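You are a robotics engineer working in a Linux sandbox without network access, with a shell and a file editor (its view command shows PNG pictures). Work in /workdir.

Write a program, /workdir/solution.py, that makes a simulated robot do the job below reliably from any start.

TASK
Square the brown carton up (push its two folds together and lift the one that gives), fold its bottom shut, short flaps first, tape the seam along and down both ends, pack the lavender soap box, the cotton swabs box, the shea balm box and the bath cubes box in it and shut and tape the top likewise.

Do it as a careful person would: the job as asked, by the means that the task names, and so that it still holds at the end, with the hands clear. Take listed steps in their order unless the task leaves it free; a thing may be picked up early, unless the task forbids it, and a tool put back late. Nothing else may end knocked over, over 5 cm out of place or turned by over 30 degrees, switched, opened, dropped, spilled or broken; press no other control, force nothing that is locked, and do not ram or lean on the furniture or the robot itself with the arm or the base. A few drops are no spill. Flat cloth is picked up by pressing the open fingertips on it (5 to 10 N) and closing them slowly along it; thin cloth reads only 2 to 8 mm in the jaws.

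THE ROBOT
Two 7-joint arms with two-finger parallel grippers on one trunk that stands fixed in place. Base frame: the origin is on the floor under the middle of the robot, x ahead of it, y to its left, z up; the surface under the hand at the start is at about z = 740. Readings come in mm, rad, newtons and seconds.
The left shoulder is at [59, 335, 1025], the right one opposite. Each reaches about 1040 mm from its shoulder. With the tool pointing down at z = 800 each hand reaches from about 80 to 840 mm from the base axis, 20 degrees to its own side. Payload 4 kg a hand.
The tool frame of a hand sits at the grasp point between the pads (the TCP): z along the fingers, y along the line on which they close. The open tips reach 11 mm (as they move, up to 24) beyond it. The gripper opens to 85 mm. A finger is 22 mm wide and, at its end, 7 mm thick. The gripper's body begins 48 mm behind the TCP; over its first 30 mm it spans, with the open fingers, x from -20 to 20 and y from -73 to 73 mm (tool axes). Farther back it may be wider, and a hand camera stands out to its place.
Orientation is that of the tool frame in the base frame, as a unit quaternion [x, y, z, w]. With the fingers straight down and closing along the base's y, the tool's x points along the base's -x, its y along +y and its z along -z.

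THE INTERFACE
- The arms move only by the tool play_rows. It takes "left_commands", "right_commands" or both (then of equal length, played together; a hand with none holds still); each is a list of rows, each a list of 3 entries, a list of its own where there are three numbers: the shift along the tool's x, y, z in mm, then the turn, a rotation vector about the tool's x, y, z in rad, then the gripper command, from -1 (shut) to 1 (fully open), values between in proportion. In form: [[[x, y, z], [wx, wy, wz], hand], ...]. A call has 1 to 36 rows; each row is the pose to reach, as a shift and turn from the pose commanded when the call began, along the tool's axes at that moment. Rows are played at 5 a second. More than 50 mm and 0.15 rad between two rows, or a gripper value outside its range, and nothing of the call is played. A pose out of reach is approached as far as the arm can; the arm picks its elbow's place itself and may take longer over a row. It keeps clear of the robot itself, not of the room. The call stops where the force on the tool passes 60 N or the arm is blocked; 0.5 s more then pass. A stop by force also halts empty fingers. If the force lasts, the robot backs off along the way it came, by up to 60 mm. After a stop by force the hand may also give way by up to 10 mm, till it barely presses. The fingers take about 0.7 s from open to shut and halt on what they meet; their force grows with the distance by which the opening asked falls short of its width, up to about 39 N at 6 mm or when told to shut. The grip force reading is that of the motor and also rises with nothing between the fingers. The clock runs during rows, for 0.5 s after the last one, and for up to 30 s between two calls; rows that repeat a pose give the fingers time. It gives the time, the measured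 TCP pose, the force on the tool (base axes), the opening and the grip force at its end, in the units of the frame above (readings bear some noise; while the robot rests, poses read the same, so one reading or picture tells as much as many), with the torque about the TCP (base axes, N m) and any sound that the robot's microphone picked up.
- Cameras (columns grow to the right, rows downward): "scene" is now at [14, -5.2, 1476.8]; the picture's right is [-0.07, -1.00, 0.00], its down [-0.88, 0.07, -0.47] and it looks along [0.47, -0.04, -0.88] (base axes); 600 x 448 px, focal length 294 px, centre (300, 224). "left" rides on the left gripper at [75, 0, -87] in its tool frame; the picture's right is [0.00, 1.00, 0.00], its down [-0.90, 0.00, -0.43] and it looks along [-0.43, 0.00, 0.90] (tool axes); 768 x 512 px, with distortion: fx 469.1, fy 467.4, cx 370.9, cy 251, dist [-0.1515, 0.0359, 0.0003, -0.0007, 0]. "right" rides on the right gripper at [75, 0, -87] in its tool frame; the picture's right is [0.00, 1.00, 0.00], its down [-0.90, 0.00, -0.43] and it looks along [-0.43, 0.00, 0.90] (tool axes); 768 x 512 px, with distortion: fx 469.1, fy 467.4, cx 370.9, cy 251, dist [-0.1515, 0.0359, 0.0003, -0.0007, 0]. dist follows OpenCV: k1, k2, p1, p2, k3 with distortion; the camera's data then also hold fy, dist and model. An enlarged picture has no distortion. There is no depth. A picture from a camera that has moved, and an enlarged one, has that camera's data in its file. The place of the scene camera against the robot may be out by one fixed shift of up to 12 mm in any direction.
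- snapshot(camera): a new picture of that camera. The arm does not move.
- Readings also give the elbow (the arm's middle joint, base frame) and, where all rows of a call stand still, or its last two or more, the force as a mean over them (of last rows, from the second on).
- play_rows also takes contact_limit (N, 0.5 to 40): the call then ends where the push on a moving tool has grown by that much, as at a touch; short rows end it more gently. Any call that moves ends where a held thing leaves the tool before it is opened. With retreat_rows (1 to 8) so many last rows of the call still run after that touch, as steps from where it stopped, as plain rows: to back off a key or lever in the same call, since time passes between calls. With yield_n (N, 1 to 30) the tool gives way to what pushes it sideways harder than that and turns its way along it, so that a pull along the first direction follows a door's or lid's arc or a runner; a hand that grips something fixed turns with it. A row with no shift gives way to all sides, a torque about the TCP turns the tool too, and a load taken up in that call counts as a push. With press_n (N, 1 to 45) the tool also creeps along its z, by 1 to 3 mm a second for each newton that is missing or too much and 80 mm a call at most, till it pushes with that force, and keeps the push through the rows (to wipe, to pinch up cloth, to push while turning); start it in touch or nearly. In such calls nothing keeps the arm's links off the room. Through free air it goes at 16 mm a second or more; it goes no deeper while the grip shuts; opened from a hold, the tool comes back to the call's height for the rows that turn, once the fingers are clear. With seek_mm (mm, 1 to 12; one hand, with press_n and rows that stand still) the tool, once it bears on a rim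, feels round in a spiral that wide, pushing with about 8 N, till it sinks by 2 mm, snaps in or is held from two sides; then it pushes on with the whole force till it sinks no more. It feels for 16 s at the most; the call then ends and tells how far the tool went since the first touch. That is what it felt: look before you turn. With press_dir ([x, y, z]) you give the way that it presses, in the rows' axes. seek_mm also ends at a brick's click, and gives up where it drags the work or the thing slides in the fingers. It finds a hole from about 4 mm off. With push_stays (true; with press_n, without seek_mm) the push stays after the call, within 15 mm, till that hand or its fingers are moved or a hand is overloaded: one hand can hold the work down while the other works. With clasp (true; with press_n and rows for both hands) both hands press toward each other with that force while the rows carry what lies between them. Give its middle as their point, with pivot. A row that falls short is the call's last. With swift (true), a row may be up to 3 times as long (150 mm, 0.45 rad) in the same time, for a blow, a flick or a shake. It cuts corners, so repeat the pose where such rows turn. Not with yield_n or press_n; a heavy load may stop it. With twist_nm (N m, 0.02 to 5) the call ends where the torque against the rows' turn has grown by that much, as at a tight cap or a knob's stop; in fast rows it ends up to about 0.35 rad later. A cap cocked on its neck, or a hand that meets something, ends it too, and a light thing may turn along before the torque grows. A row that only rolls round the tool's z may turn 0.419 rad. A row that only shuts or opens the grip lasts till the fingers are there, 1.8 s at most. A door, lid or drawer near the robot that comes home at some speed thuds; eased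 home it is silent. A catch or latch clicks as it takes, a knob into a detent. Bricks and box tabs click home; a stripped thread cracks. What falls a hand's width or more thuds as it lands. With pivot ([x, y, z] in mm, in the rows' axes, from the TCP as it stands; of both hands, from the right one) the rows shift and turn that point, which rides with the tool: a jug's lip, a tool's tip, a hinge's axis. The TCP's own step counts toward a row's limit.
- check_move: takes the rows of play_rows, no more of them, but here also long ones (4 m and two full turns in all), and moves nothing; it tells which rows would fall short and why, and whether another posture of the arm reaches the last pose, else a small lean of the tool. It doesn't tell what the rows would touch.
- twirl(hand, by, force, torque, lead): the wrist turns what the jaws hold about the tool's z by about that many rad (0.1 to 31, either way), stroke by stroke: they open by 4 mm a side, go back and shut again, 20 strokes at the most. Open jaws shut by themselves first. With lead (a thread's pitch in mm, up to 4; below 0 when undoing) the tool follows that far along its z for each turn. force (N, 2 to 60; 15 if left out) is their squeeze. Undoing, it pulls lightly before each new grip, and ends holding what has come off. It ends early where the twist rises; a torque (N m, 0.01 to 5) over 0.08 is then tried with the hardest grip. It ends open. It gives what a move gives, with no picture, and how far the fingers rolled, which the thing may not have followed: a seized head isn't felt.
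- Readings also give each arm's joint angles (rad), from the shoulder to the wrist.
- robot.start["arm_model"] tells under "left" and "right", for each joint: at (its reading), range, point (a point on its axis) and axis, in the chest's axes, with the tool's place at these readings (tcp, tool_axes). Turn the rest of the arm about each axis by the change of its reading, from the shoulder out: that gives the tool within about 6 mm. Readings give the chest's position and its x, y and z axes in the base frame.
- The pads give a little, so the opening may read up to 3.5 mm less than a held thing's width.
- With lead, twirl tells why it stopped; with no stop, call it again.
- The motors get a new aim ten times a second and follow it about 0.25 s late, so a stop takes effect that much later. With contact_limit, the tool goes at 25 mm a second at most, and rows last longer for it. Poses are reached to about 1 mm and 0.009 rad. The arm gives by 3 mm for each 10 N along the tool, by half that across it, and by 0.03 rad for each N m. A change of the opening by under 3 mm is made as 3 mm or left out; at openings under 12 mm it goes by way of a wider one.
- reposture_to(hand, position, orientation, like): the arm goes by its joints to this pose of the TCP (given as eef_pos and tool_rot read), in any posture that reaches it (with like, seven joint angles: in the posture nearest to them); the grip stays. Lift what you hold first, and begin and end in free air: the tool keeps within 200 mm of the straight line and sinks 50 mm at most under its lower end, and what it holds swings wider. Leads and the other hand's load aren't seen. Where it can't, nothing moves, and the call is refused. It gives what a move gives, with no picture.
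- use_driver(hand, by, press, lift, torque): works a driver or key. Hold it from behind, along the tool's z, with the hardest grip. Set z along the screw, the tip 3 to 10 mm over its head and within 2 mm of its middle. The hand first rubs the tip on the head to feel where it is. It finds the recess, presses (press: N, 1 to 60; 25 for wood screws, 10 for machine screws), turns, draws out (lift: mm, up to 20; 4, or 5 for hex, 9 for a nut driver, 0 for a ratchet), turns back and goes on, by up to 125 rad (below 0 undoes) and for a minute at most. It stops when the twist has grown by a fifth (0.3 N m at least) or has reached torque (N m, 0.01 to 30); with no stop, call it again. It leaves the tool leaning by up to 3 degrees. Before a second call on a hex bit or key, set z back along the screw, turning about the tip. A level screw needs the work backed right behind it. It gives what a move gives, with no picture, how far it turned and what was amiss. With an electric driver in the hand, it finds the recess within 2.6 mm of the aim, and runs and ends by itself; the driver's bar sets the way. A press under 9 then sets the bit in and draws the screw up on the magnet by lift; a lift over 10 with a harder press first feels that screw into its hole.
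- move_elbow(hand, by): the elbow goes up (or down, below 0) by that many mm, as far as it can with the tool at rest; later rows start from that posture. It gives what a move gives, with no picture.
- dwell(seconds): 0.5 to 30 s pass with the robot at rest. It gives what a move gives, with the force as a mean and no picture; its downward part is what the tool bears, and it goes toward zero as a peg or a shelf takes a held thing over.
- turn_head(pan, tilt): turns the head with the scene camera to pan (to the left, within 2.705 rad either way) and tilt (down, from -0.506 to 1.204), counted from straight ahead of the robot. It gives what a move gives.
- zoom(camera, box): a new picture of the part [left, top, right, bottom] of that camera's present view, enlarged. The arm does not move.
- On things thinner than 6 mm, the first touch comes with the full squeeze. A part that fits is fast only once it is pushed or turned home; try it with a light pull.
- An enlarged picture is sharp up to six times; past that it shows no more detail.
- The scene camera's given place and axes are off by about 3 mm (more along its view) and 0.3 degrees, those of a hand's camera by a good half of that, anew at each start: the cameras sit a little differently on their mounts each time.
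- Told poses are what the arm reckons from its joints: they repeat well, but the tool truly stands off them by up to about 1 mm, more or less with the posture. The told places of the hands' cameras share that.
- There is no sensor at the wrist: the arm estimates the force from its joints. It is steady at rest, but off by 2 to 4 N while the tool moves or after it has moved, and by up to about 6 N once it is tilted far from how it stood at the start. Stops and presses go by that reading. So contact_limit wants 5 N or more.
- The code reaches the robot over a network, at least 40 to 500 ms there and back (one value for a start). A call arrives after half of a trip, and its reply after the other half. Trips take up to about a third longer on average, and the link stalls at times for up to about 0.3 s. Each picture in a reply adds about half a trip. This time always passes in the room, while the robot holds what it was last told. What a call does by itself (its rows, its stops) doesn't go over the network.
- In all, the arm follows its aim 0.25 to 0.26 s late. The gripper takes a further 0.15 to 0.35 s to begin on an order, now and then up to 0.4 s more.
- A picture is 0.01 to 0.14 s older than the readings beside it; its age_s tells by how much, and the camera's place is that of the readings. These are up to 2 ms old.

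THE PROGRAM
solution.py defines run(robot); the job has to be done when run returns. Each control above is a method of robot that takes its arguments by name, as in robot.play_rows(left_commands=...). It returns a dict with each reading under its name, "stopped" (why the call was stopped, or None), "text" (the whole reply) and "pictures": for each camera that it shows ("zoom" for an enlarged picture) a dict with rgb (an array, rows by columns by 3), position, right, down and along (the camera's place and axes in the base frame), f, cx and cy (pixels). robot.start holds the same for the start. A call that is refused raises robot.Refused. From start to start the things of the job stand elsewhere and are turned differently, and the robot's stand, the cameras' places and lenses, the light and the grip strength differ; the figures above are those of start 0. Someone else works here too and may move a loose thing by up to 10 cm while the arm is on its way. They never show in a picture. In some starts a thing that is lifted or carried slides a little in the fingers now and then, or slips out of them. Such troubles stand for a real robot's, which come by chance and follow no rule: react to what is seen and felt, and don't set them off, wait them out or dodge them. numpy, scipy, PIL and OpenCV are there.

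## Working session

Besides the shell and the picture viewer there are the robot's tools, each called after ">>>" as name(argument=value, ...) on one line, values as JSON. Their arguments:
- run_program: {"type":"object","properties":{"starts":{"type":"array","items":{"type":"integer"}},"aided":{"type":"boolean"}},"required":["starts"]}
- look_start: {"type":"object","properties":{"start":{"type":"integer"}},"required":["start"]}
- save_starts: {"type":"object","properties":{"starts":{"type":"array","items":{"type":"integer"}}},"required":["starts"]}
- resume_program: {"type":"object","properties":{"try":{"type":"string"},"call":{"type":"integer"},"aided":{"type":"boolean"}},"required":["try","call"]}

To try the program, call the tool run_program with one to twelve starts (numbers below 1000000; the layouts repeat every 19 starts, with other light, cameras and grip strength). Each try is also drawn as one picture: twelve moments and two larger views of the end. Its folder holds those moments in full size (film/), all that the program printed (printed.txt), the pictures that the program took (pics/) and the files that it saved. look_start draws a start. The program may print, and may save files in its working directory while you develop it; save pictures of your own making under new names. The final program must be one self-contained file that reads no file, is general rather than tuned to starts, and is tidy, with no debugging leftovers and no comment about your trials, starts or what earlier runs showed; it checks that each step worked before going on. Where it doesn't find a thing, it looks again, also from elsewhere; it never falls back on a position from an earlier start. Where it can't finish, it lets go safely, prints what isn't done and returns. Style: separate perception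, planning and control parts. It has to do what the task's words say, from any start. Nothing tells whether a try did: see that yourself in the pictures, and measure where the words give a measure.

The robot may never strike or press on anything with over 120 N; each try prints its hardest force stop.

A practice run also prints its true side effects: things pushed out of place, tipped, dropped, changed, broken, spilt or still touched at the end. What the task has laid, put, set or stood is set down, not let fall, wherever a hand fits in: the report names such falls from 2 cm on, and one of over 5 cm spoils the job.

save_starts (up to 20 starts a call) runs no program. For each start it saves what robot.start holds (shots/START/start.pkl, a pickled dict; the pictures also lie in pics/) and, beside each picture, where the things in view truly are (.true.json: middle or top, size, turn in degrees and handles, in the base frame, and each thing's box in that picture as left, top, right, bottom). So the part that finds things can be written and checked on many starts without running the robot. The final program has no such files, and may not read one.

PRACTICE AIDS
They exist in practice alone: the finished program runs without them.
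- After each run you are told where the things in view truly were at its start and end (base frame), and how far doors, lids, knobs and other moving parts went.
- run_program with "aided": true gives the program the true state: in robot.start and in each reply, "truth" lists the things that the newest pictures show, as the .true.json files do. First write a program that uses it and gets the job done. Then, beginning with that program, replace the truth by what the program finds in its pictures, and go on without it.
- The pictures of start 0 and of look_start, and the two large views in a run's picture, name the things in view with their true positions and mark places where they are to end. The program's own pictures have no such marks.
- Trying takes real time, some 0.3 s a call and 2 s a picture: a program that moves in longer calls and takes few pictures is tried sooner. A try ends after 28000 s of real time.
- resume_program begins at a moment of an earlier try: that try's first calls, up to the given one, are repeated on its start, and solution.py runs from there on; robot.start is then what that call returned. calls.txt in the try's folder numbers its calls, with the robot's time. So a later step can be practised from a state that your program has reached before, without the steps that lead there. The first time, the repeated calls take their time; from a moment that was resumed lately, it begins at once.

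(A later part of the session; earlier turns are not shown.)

View /tmp/sq.png

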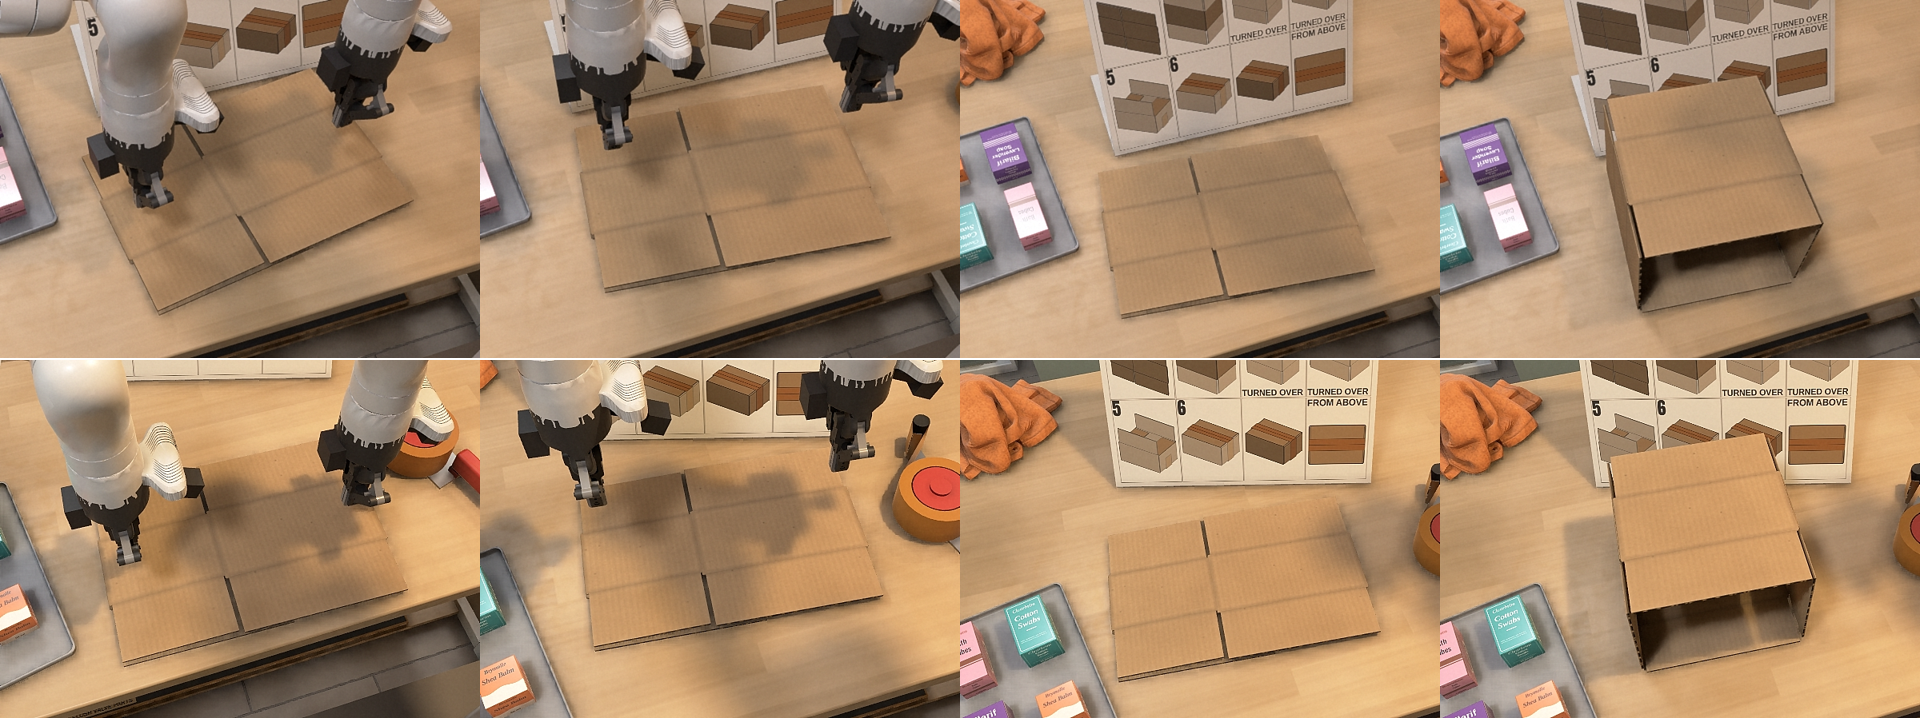

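>>> run_program(starts=[324,325,326,327,328,329,330], aided=false)

```text
start 324: the program ran to its end; ended at 863 s after 352 calls; force stops 0; side effects: none; picture: runs/077_start324/film.png
truly, at the start (base frame, mm): brown carton middle [463.0, -148.0, 742.0], turned -121.0 degrees; lavender soap box middle [372.0, 165.0, 761.0], turned -30.0 degrees; brown carton inside top [425.0, -125.0, 818.0], turned -121.0 degrees; cotton swabs box middle [515.0, 232.0, 764.0], turned -30.0 degrees; shea balm box middle [450.0, 120.0, 764.0], turned -30.0 degrees; bath cubes box middle [438.0, 277.0, 762.0], turned -30.0 degrees; grey goods tray middle [444.0, 199.0, 746.0], turned -30.0 degrees; brown carton back top flap middle [461.0, -322.0, 751.0], turned to 0.0 degrees (shut 90.0, open 0.0); brown carton back wall middle [385.0, -276.0, 751.0], turned to 178.0 degrees (shut 90.0, open 0.0); brown carton front top flap middle [539.0, -194.0, 742.0], turned to 0.0 degrees (shut 90.0, open 0.0); brown carton left top flap middle [554.0, -162.0, 748.0], turned to 0.0 degrees (shut 90.0, open 0.0); brown carton left wall middle [481.0, -118.0, 748.0], turned to 2.0 degrees (shut 90.0, open 0.0); brown carton back bottom flap middle [309.0, -230.0, 751.0], turned to 0.0 degrees (shut 90.0, open 0.0); brown carton front bottom flap middle [387.0, -102.0, 742.0], turned to 0.0 degrees (shut 90.0, open 0.0); brown carton left bottom flap middle [409.0, -74.0, 748.0], turned to 0.0 degrees (shut 90.0, open 0.0); red tape gun middle [454.0, -497.0, 769.0], turned -26.0 degrees
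truly, at the end (base frame, mm): brown carton middle [500.0, -180.0, 792.0], turned -140.0 degrees; red tape gun middle [453.0, -495.0, 769.0], turned -27.0 degrees; grey goods tray middle [444.0, 199.0, 746.0], turned -30.0 degrees; brown carton right top flap middle [394.0, -169.0, 839.0], turned to 89.7 degrees (shut 90.0, open 0.0); brown carton right wall middle [365.0, -193.0, 792.0], turned to 90.0 degrees (shut 90.0, open 0.0); brown carton front top flap middle [475.0, -151.0, 843.0], turned to 90.0 degrees (shut 90.0, open 0.0)
truly, parts that move: brown carton back top flap turns from 90 (shut) to 0 (open) degrees: 0 at the start, 0 to 90 on the way, 90 at the end; brown carton back wall turns from 90 (shut) to 0 (open) degrees: 178 at the start, 45 to 178 on the way, 90 at the end; brown carton front top flap turns from 90 (shut) to 0 (open) degrees: 0 at the start, -0.3 to 90 on the way, 90 at the end; brown carton left top flap turns from 90 (shut) to 0 (open) degrees: 0 at the start, 0 to 91 on the way, 89.7 at the end; brown carton left wall turns from 90 (shut) to 0 (open) degrees: 2 at the start, 2 to 135 on the way, 90 at the end; brown carton back bottom flap turns from 90 (shut) to 0 (open) degrees: 0 at the start, -0.2 to 90.3 on the way, 90 at the end; brown carton front bottom flap turns from 90 (shut) to 0 (open) degrees: 0 at the start, 0 to 90.1 on the way, 90 at the end; brown carton left bottom flap turns from 90 (shut) to 0 (open) degrees: 0 at the start, 0 to 92.3 on the way, 89.7 at the end
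The carton is packed, shut and taped.

start 325: the program ran to its end; ended at 840 s after 351 calls; force stops 0; side effects: none; picture: runs/077_start325/film.png
truly, at the start (base frame, mm): brown carton middle [411.0, -220.0, 742.0], turned -121.0 degrees; lavender soap box middle [515.0, 145.0, 761.0], turned 74.0 degrees; brown carton inside top [373.0, -197.0, 818.0], turned -121.0 degrees; cotton swabs box middle [415.0, 268.0, 764.0], turned 74.0 degrees; shea balm box middle [540.0, 232.0, 764.0], turned 74.0 degrees; bath cubes box middle [390.0, 181.0, 762.0], turned 74.0 degrees; brown carton left top flap middle [502.0, -233.0, 748.0], turned to 0.0 degrees (shut 90.0, open 0.0); brown carton front top flap middle [487.0, -265.0, 742.0], turned to 0.0 degrees (shut 90.0, open 0.0); brown carton back top flap middle [411.0, -394.0, 751.0], turned to 0.0 degrees (shut 90.0, open 0.0); brown carton left wall middle [429.0, -189.0, 748.0], turned to 2.0 degrees (shut 90.0, open 0.0); carton leaflet middle [737.0, -225.0, 873.0], turned -103.0 degrees; brown carton back wall middle [335.0, -349.0, 751.0], turned to 178.0 degrees (shut 90.0, open 0.0); grey goods tray middle [465.0, 207.0, 746.0], turned 74.0 degrees; brown carton left bottom flap middle [356.0, -146.0, 748.0], turned to 0.0 degrees (shut 90.0, open 0.0); brown carton front bottom flap middle [334.0, -175.0, 742.0], turned to 0.0 degrees (shut 90.0, open 0.0); brown carton back bottom flap middle [258.0, -304.0, 751.0], turned to 0.0 degrees (shut 90.0, open 0.0)
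truly, at the end (base frame, mm): brown carton middle [515.0, -153.0, 792.0], turned -144.0 degrees; red tape gun middle [398.0, -569.0, 769.0], turned -20.0 degrees; grey goods tray middle [465.0, 207.0, 746.0], turned 74.0 degrees; brown carton right top flap middle [410.0, -133.0, 839.0], turned to 89.7 degrees (shut 90.0, open 0.0); brown carton left top flap middle [530.0, -47.0, 839.0], turned to 89.7 degrees (shut 90.0, open 0.0); brown carton right wall middle [379.0, -155.0, 792.0], turned to 89.9 degrees (shut 90.0, open 0.0); brown carton back wall middle [425.0, -28.0, 792.0], turned to 90.1 degrees (shut 90.0, open 0.0); brown carton back top flap middle [448.0, -59.0, 843.0], turned to 89.9 degrees (shut 90.0, open 0.0); brown carton front top flap middle [493.0, -122.0, 843.0], turned to 90.0 degrees (shut 90.0, open 0.0); brown carton left wall middle [561.0, -25.0, 792.0], turned to 89.9 degrees (shut 90.0, open 0.0)
truly, parts that move: brown carton left top flap turns from 90 (shut) to 0 (open) degrees: 0 at the start, 0 to 90 on the way, 89.7 at the end; brown carton front top flap turns from 90 (shut) to 0 (open) degrees: 0 at the start, -0.5 to 90 on the way, 90 at the end; brown carton back top flap turns from 90 (shut) to 0 (open) degrees: 0 at the start, 0 to 90 on the way, 89.9 at the end; brown carton left wall turns from 90 (shut) to 0 (open) degrees: 2 at the start, 2 to 135 on the way, 89.9 at the end; brown carton back wall turns from 90 (shut) to 0 (open) degrees: 178 at the start, 45 to 178 on the way, 90.1 at the end; brown carton left bottom flap turns from 90 (shut) to 0 (open) degrees: 0 at the start, 0 to 92.3 on the way, 89.7 at the end; brown carton front bottom flap turns from 90 (shut) to 0 (open) degrees: 0 at the start, 0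 to 90.1 on the way, 90 at the end; brown carton back bottom flap turns from 90 (shut) to 0 (open) degrees: 0 at the start, -0.4 to 90.1 on the way, 90 at the end
The carton is packed, shut and taped.

start 326: the program ran to its end; ended at 793 s after 346 calls; force stops 0; side effects: none; picture: runs/077_start326/film.png
truly, at the start (base frame, mm): brown carton middle [440.0, -125.0, 742.0], turned -90.0 degrees; lavender soap box middle [481.0, 181.0, 761.0], turned 29.0 degrees; brown carton inside top [395.0, -125.0, 818.0], turned -90.0 degrees; cotton swabs box middle [495.0, 339.0, 764.0], turned 29.0 degrees; shea balm box middle [559.0, 226.0, 764.0], turned 29.0 degrees; bath cubes box middle [417.0, 295.0, 762.0], turned 29.0 degrees; brown carton front top flap middle [529.0, -125.0, 742.0], turned to 0.0 degrees (shut 90.0, open 0.0); brown carton left top flap middle [525.0, -90.0, 748.0], turned to 0.0 degrees (shut 90.0, open 0.0); brown carton left wall middle [440.0, -90.0, 748.0], turned to 2.0 degrees (shut 90.0, open 0.0); brown carton back top flap middle [529.0, -275.0, 751.0], turned to 0.0 degrees (shut 90.0, open 0.0); brown carton back wall middle [440.0, -275.0, 751.0], turned to 178.0 degrees (shut 90.0, open 0.0); carton leaflet middle [770.0, -180.0, 873.0], turned -90.0 degrees; brown carton left bottom flap middle [355.0, -90.0, 748.0], turned to 0.0 degrees (shut 90.0, open 0.0); brown carton front bottom flap middle [351.0, -125.0, 742.0], turned to 0.0 degrees (shut 90.0, open 0.0); grey goods tray middle [488.0, 260.0, 746.0], turned 29.0 degrees; brown carton back bottom flap middle [351.0, -275.0, 751.0], turned to 0.0 degrees (shut 90.0, open 0.0)
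truly, at the end (base frame, mm): brown carton middle [511.0, -167.0, 792.0], turned -140.0 degrees; red tape gun middle [461.0, -519.0, 769.0], turned 0.0 degrees; grey goods tray middle [488.0, 260.0, 746.0], turned 29.0 degrees; brown carton right top flap middle [405.0, -156.0, 839.0], turned to 89.7 degrees (shut 90.0, open 0.0); brown carton right wall middle [376.0, -181.0, 792.0], turned to 89.9 degrees (shut 90.0, open 0.0); brown carton front top flap middle [486.0, -138.0, 843.0], turned to 90.0 degrees (shut 90.0, open 0.0); brown carton left top flap middle [517.0, -61.0, 839.0], turned to 89.7 degrees (shut 90.0, open 0.0)
truly, parts that move: brown carton front top flap turns from 90 (shut) to 0 (open) degrees: 0 at the start, -0.4 to 90 on the way, 90 at the end; brown carton left top flap turns from 90 (shut) to 0 (open) degrees: 0 at the start, 0 to 90.2 on the way, 89.7 at the end; brown carton left wall turns from 90 (shut) to 0 (open) degrees: 2 at the start, 2 to 135 on the way, 89.9 at the end; brown carton back top flap turns from 90 (shut) to 0 (open) degrees: 0 at the start, 0 to 90 on the way, 90 at the end; brown carton back wall turns from 90 (shut) to 0 (open) degrees: 178 at the start, 45 to 178 on the way, 90.1 at the end; brown carton left bottom flap turns from 90 (shut) to 0 (open) degrees: 0 at the start, 0 to 92.4 on the way, 89.7 at the end; brown carton front bottom flap turns from 90 (shut) to 0 (open) degrees: 0 at the start, 0 to 90.1 on the way, 90 at the end; brown carton back bottom flap turns from 90 (shut) to 0 (open) degrees: 0 at the start, -0.2 to 90.3 on the way, 90 at the end
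The carton is packed, shut and taped.

start 327: the program ran to its end; ended at 838 s after 361 calls; force stops 0; side effects: none; picture: runs/077_start327/film.png
truly, at the start (base frame, mm): brown carton middle [363.0, -181.0, 742.0], turned -61.0 degrees; lavender soap box middle [507.0, 208.0, 761.0], turned 175.0 degrees; brown carton inside top [324.0, -202.0, 818.0], turned -61.0 degrees; cotton swabs box middle [405.0, 86.0, 764.0], turned 175.0 degrees; shea balm box middle [417.0, 216.0, 764.0], turned 175.0 degrees; bath cubes box middle [495.0, 78.0, 762.0], turned 175.0 degrees; brown carton back top flap middle [513.0, -269.0, 751.0], turned to 0.0 degrees (shut 90.0, open 0.0); carton leaflet middle [694.0, -245.0, 873.0], turned -74.0 degrees; brown carton back wall middle [435.0, -312.0, 751.0], turned to 178.0 degrees (shut 90.0, open 0.0); brown carton front top flap middle [441.0, -138.0, 742.0], turned to 0.0 degrees (shut 90.0, open 0.0); brown carton left top flap middle [420.0, -109.0, 748.0], turned to 0.0 degrees (shut 90.0, open 0.0); grey goods tray middle [456.0, 147.0, 746.0], turned 175.0 degrees; brown carton left wall middle [346.0, -150.0, 748.0], turned to 2.0 degrees (shut 90.0, open 0.0); brown carton back bottom flap middle [358.0, -355.0, 751.0], turned to 0.0 degrees (shut 90.0, open 0.0); brown carton front bottom flap middle [285.0, -224.0, 742.0], turned to 0.0 degrees (shut 90.0, open 0.0); brown carton left bottom flap middle [272.0, -191.0, 748.0], turned to 0.0 degrees (shut 90.0, open 0.0)
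truly, at the end (base frame, mm): brown carton middle [460.0, -208.0, 792.0], turned -130.0 degrees; red tape gun middle [393.0, -576.0, 769.0], turned 6.0 degrees; grey goods tray middle [456.0, 147.0, 746.0], turned 175.0 degrees; brown carton right top flap middle [353.0, -216.0, 839.0], turned to 89.7 degrees (shut 90.0, open 0.0); brown carton right wall middle [329.0, -245.0, 792.0], turned to 89.8 degrees (shut 90.0, open 0.0); brown carton front top flap middle [431.0, -184.0, 843.0], turned to 90.0 degrees (shut 90.0, open 0.0); carton leaflet middle [694.0, -245.0, 873.0], turned -74.0 degrees; brown carton back top flap middle [371.0, -135.0, 843.0], turned to 90.0 degrees (shut 90.0, open 0.0)
truly, parts that move: brown carton back top flap turns from 90 (shut) to 0 (open) degrees: 0 at the start, 0 to 90 on the way, 90 at the end; brown carton back wall turns from 90 (shut) to 0 (open) degrees: 178 at the start, 45 to 178 on the way, 90.2 at the end; brown carton front top flap turns from 90 (shut) to 0 (open) degrees: 0 at the start, -0.8 to 90 on the way, 90 at the end; brown carton left top flap turns from 90 (shut) to 0 (open) degrees: 0 at the start, 0 to 90.1 on the way, 89.7 at the end; brown carton left wall turns from 90 (shut) to 0 (open) degrees: 2 at the start, 2 to 135 on the way, 89.8 at the end; brown carton back bottom flap turns from 90 (shut) to 0 (open) degrees: 0 at the start, -0.6 to 90.2 on the way, 90 at the end; brown carton front bottom flap turns from 90 (shut) to 0 (open) degrees: 0 at the start, 0 to 90.2 on the way, 90 at the end; brown carton left bottom flap turns from 90 (shut) to 0 (open) degrees: 0 at the start, 0 to 92.4 on the way, 89.7 at the end
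The carton is packed, shut and taped.

start 328: the program ran to its end; ended at 922 s after 398 calls; force stops 0; side effects: none; picture: runs/077_start328/film.png
truly, at the start (base frame, mm): brown carton middle [545.0, -192.0, 742.0], turned -56.0 degrees; lavender soap box middle [535.0, 137.0, 761.0], turned -17.0 degrees; brown carton inside top [508.0, -217.0, 818.0], turned -56.0 degrees; cotton swabs box middle [659.0, 235.0, 764.0], turned -17.0 degrees; shea balm box middle [621.0, 110.0, 764.0], turned -17.0 degrees; bath cubes box middle [573.0, 261.0, 762.0], turned -17.0 degrees; grey goods tray middle [597.0, 186.0, 746.0], turned -17.0 degrees; brown carton left bottom flap middle [455.0, -210.0, 748.0], turned to 0.0 degrees (shut 90.0, open 0.0); brown carton left wall middle [526.0, -163.0, 748.0], turned to 2.0 degrees (shut 90.0, open 0.0); brown carton front bottom flap middle [471.0, -241.0, 742.0], turned to 0.0 degrees (shut 90.0, open 0.0); brown carton left top flap middle [596.0, -115.0, 748.0], turned to 0.0 degrees (shut 90.0, open 0.0); brown carton front top flap middle [619.0, -142.0, 742.0], turned to 0.0 degrees (shut 90.0, open 0.0); brown carton back bottom flap middle [555.0, -366.0, 751.0], turned to 0.0 degrees (shut 90.0, open 0.0); brown carton back wall middle [629.0, -316.0, 751.0], turned to 178.0 degrees (shut 90.0, open 0.0); brown carton back top flap middle [702.0, -267.0, 751.0], turned to 0.0 degrees (shut 90.0, open 0.0); red tape gun middle [551.0, -559.0, 769.0], turned 10.0 degrees
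truly, at the end (base frame, mm): brown carton middle [531.0, -157.0, 792.0], turned -140.0 degrees; red tape gun middle [550.0, -559.0, 769.0], turned 10.0 degrees; grey goods tray middle [597.0, 186.0, 746.0], turned -17.0 degrees; brown carton right top flap middle [425.0, -146.0, 839.0], turned to 89.7 degrees (shut 90.0, open 0.0); brown carton right wall middle [396.0, -171.0, 792.0], turned to 89.8 degrees (shut 90.0, open 0.0); brown carton left top flap middle [538.0, -51.0, 839.0], turned to 89.7 degrees (shut 90.0, open 0.0); brown carton front top flap middle [507.0, -128.0, 843.0], turned to 90.0 degrees (shut 90.0, open 0.0)
truly, parts that move: brown carton left bottom flap turns from 90 (shut) to 0 (open) degrees: 0 at the start, 0 to 92.1 on the way, 89.7 at the end; brown carton left wall turns from 90 (shut) to 0 (open) degrees: 2 at the start, 2 to 135 on the way, 89.8 at the end; brown carton front bottom flap turns from 90 (shut) to 0 (open) degrees: 0 at the start, 0 to 90.3 on the way, 90 at the end; brown carton left top flap turns from 90 (shut) to 0 (open) degrees: 0 at the start, 0 to 90.3 on the way, 89.7 at the end; brown carton front top flap turns from 90 (shut) to 0 (open) degrees: 0 at the start, -0.3 to 90 on the way, 90 at the end; brown carton back bottom flap turns from 90 (shut) to 0 (open) degrees: 0 at the start, -0.3 to 90.2 on the way, 90 at the end; brown carton back wall turns from 90 (shut) to 0 (open) degrees: 178 at the start, 45 to 178 on the way, 90.2 at the end; brown carton back top flap turns from 90 (shut) to 0 (open) degrees: 0 at the start, -0.1 to 90 on the way, 90 at the end
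Could not tape the bottom at attempt 1: the tape gun has slid too far in the fingers.
Could not pack the lavender soap box at attempt 1: the left hand has lost its hold.
The carton is packed, shut and taped.

start 329: the program ran to its end; ended at 990 s after 400 calls; force stops 0; side effects: none; picture: runs/077_start329/film.png
truly, at the start (base frame, mm): brown carton middle [450.0, -159.0, 742.0], turned -106.0 degrees; lavender soap box middle [594.0, 150.0, 761.0], turned 85.0 degrees; brown carton inside top [408.0, -146.0, 818.0], turned -106.0 degrees; cotton swabs box middle [472.0, 250.0, 764.0], turned 85.0 degrees; shea balm box middle [601.0, 240.0, 764.0], turned 85.0 degrees; bath cubes box middle [464.0, 161.0, 762.0], turned 85.0 degrees; grey goods tray middle [533.0, 200.0, 746.0], turned 85.0 degrees; brown carton left wall middle [460.0, -125.0, 748.0], turned to 2.0 degrees (shut 90.0, open 0.0); brown carton left bottom flap middle [379.0, -101.0, 748.0], turned to 0.0 degrees (shut 90.0, open 0.0); brown carton front bottom flap middle [365.0, -134.0, 742.0], turned to 0.0 degrees (shut 90.0, open 0.0); brown carton left top flap middle [542.0, -149.0, 748.0], turned to 0.0 degrees (shut 90.0, open 0.0); brown carton front top flap middle [536.0, -184.0, 742.0], turned to 0.0 degrees (shut 90.0, open 0.0); brown carton back wall middle [408.0, -303.0, 751.0], turned to 178.0 degrees (shut 90.0, open 0.0); brown carton back bottom flap middle [323.0, -278.0, 751.0], turned to 0.0 degrees (shut 90.0, open 0.0); brown carton back top flap middle [494.0, -328.0, 751.0], turned to 0.0 degrees (shut 90.0, open 0.0); carton leaflet middle [776.0, -245.0, 873.0], turned -101.0 degrees
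truly, at the end (base frame, mm): brown carton middle [517.0, -153.0, 792.0], turned -145.0 degrees; red tape gun middle [463.0, -604.0, 769.0], turned 2.0 degrees; grey goods tray middle [533.0, 200.0, 746.0], turned 85.0 degrees; brown carton right top flap middle [412.0, -132.0, 839.0], turned to 89.7 degrees (shut 90.0, open 0.0); brown carton left top flap middle [533.0, -48.0, 839.0], turned to 89.7 degrees (shut 90.0, open 0.0); brown carton back wall middle [428.0, -27.0, 792.0], turned to 90.1 degrees (shut 90.0, open 0.0); brown carton right wall middle [381.0, -154.0, 792.0], turned to 89.9 degrees (shut 90.0, open 0.0); brown carton back top flap middle [450.0, -58.0, 843.0], turned to 90.0 degrees (shut 90.0, open 0.0); brown carton front top flap middle [495.0, -122.0, 843.0], turned to 89.9 degrees (shut 90.0, open 0.0)
truly, parts that move: brown carton left wall turns from 90 (shut) to 0 (open) degrees: 2 at the start, 2 to 135 on the way, 89.9 at the end; brown carton left bottom flap turns from 90 (shut) to 0 (open) degrees: 0 at the start, 0 to 92.4 on the way, 89.7 at the end; brown carton front bottom flap turns from 90 (shut) to 0 (open) degrees: 0 at the start, 0 to 90.3 on the way, 90 at the end; brown carton left top flap turns from 90 (shut) to 0 (open) degrees: 0 at the start, 0 to 90.4 on the way, 89.7 at the end; brown carton front top flap turns from 90 (shut) to 0 (open) degrees: 0 at the start, -0.6 to 90 on the way, 89.9 at the end; brown carton back wall turns from 90 (shut) to 0 (open) degrees: 178 at the start, 45 to 178 on the way, 90.1 at the end; brown carton back bottom flap turns from 90 (shut) to 0 (open) degrees: 0 at the start, -0.2 to 90.2 on the way, 90 at the end; brown carton back top flap turns from 90 (shut) to 0 (open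) degrees: 0 at the start, 0 to 90 on the way, 90 at the end
Could not tape the top at attempt 1: the tape gun has slid too far in the fingers.
Could not tape the top at attempt 2: the tape gun is not as it should be in the hand.
The carton is packed, shut and taped.

start 330: the program ran to its end; ended at 879 s after 371 calls; force stops 0; side effects: none; picture: runs/077_start330/film.png
truly, at the start (base frame, mm): brown carton middle [369.0, -83.0, 742.0], turned -67.0 degrees; lavender soap box middle [487.0, 176.0, 761.0], turned 64.0 degrees; brown carton inside top [328.0, -101.0, 818.0], turned -67.0 degrees; cotton swabs box middle [410.0, 315.0, 764.0], turned 64.0 degrees; shea balm box middle [526.0, 257.0, 764.0], turned 64.0 degrees; bath cubes box middle [370.0, 234.0, 762.0], turned 64.0 degrees; grey goods tray middle [448.0, 246.0, 746.0], turned 64.0 degrees; brown carton back top flap middle [509.0, -186.0, 751.0], turned to 0.0 degrees (shut 90.0, open 0.0); brown carton front top flap middle [450.0, -48.0, 742.0], turned to 0.0 degrees (shut 90.0, open 0.0); brown carton back wall middle [428.0, -221.0, 751.0], turned to 178.0 degrees (shut 90.0, open 0.0); brown carton left top flap middle [433.0, -17.0, 748.0], turned to 0.0 degrees (shut 90.0, open 0.0); carton leaflet middle [684.0, -152.0, 873.0], turned -84.0 degrees; brown carton left wall middle [355.0, -51.0, 748.0], turned to 2.0 degrees (shut 90.0, open 0.0); brown carton back bottom flap middle [346.0, -256.0, 751.0], turned to 0.0 degrees (shut 90.0, open 0.0); brown carton left bottom flap middle [277.0, -85.0, 748.0], turned to 0.0 degrees (shut 90.0, open 0.0); brown carton front bottom flap middle [287.0, -118.0, 742.0], turned to 0.0 degrees (shut 90.0,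 open 0.0)
truly, at the end (base frame, mm): brown carton middle [455.0, -193.0, 792.0], turned -125.0 degrees; red tape gun middle [412.0, -502.0, 769.0], turned -16.0 degrees; grey goods tray middle [448.0, 246.0, 746.0], turned 64.0 degrees; brown carton right top flap middle [349.0, -209.0, 839.0], turned to 89.7 degrees (shut 90.0, open 0.0); brown carton right wall middle [327.0, -240.0, 792.0], turned to 89.9 degrees (shut 90.0, open 0.0); brown carton front top flap middle [423.0, -171.0, 843.0], turned to 89.9 degrees (shut 90.0, open 0.0); brown carton back top flap middle [360.0, -127.0, 843.0], turned to 90.0 degrees (shut 90.0, open 0.0)
truly, parts that move: brown carton back top flap turns from 90 (shut) to 0 (open) degrees: 0 at the start, -0.3 to 90.1 on the way, 90 at the end; brown carton front top flap turns from 90 (shut) to 0 (open) degrees: 0 at the start, -0.8 to 90 on the way, 89.9 at the end; brown carton back wall turns from 90 (shut) to 0 (open) degrees: 178 at the start, 45 to 178 on the way, 90.1 at the end; brown carton left top flap turns from 90 (shut) to 0 (open) degrees: 0 at the start, 0 to 90.9 on the way, 89.7 at the end; brown carton left wall turns from 90 (shut) to 0 (open) degrees: 2 at the start, 2 to 135 on the way, 89.9 at the end; brown carton back bottom flap turns from 90 (shut) to 0 (open) degrees: 0 at the start, 0 to 90.3 on the way, 90 at the end; brown carton left bottom flap turns from 90 (shut) to 0 (open) degrees: 0 at the start, 0 to 92.6 on the way, 89.7 at the end; brown carton front bottom flap turns from 90 (shut) to 0 (open) degrees: 0 at the start, 0 to 90.3 on the way, 90 at the end
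Could not pack the shea balm box at attempt 1: the shea balm box is not under the hand.
The carton is packed, shut and taped.
```

```bash
cd /workdir && python3 dev/verify.py '077_*' /tmp/v.png && python3 -c "
from PIL import Image; print(Image.open('/tmp/v.png').size)"; md5sum solution.py
```

```text
324 [('inverted', 176), ('upright', 399)]
325 [('inverted', 172), ('upright', 395)]
326 [('inverted', 168), ('upright', 390)]
327 [('inverted', 179), ('upright', 406)]
328 [('inverted', 208), ('upright', 444)]
329 [('inverted', 171), ('upright', 447)]
330 [('inverted', 172), ('upright', 417)]
(1196, 735)
295a8ceb54b77dbeac0b407bf5a68dc0  solution.py
```

View /tmp/v.png

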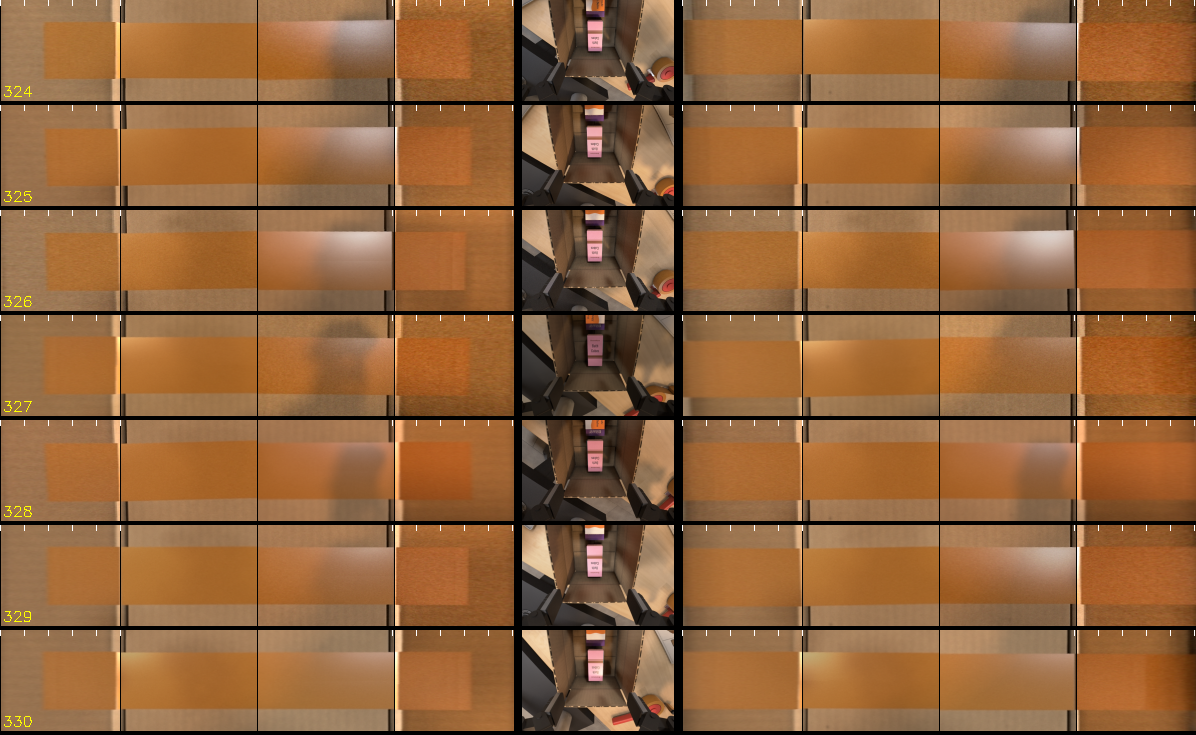

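View /workdir/runs/077_start329/film.png

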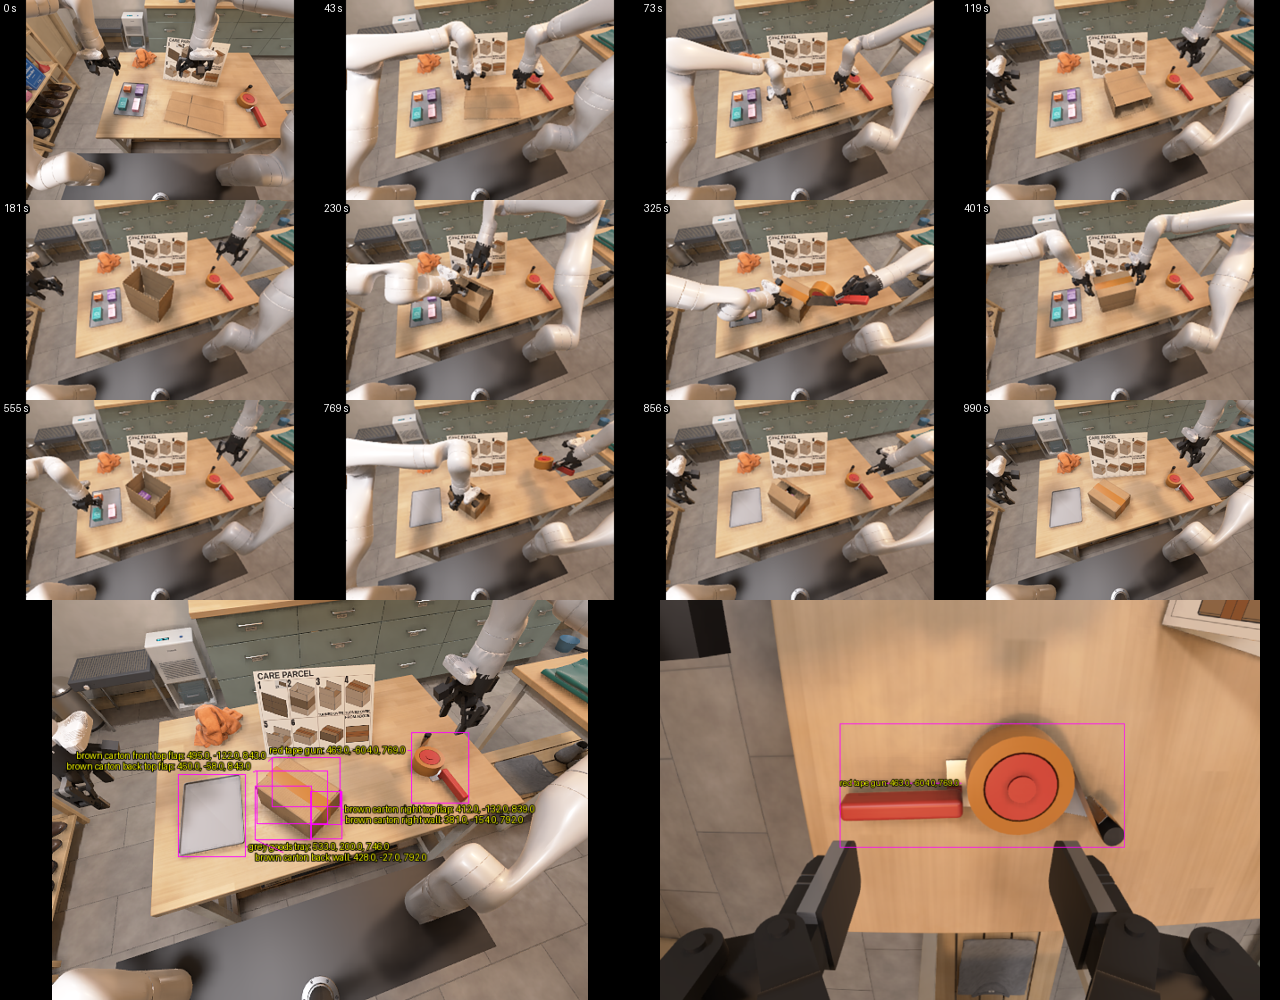

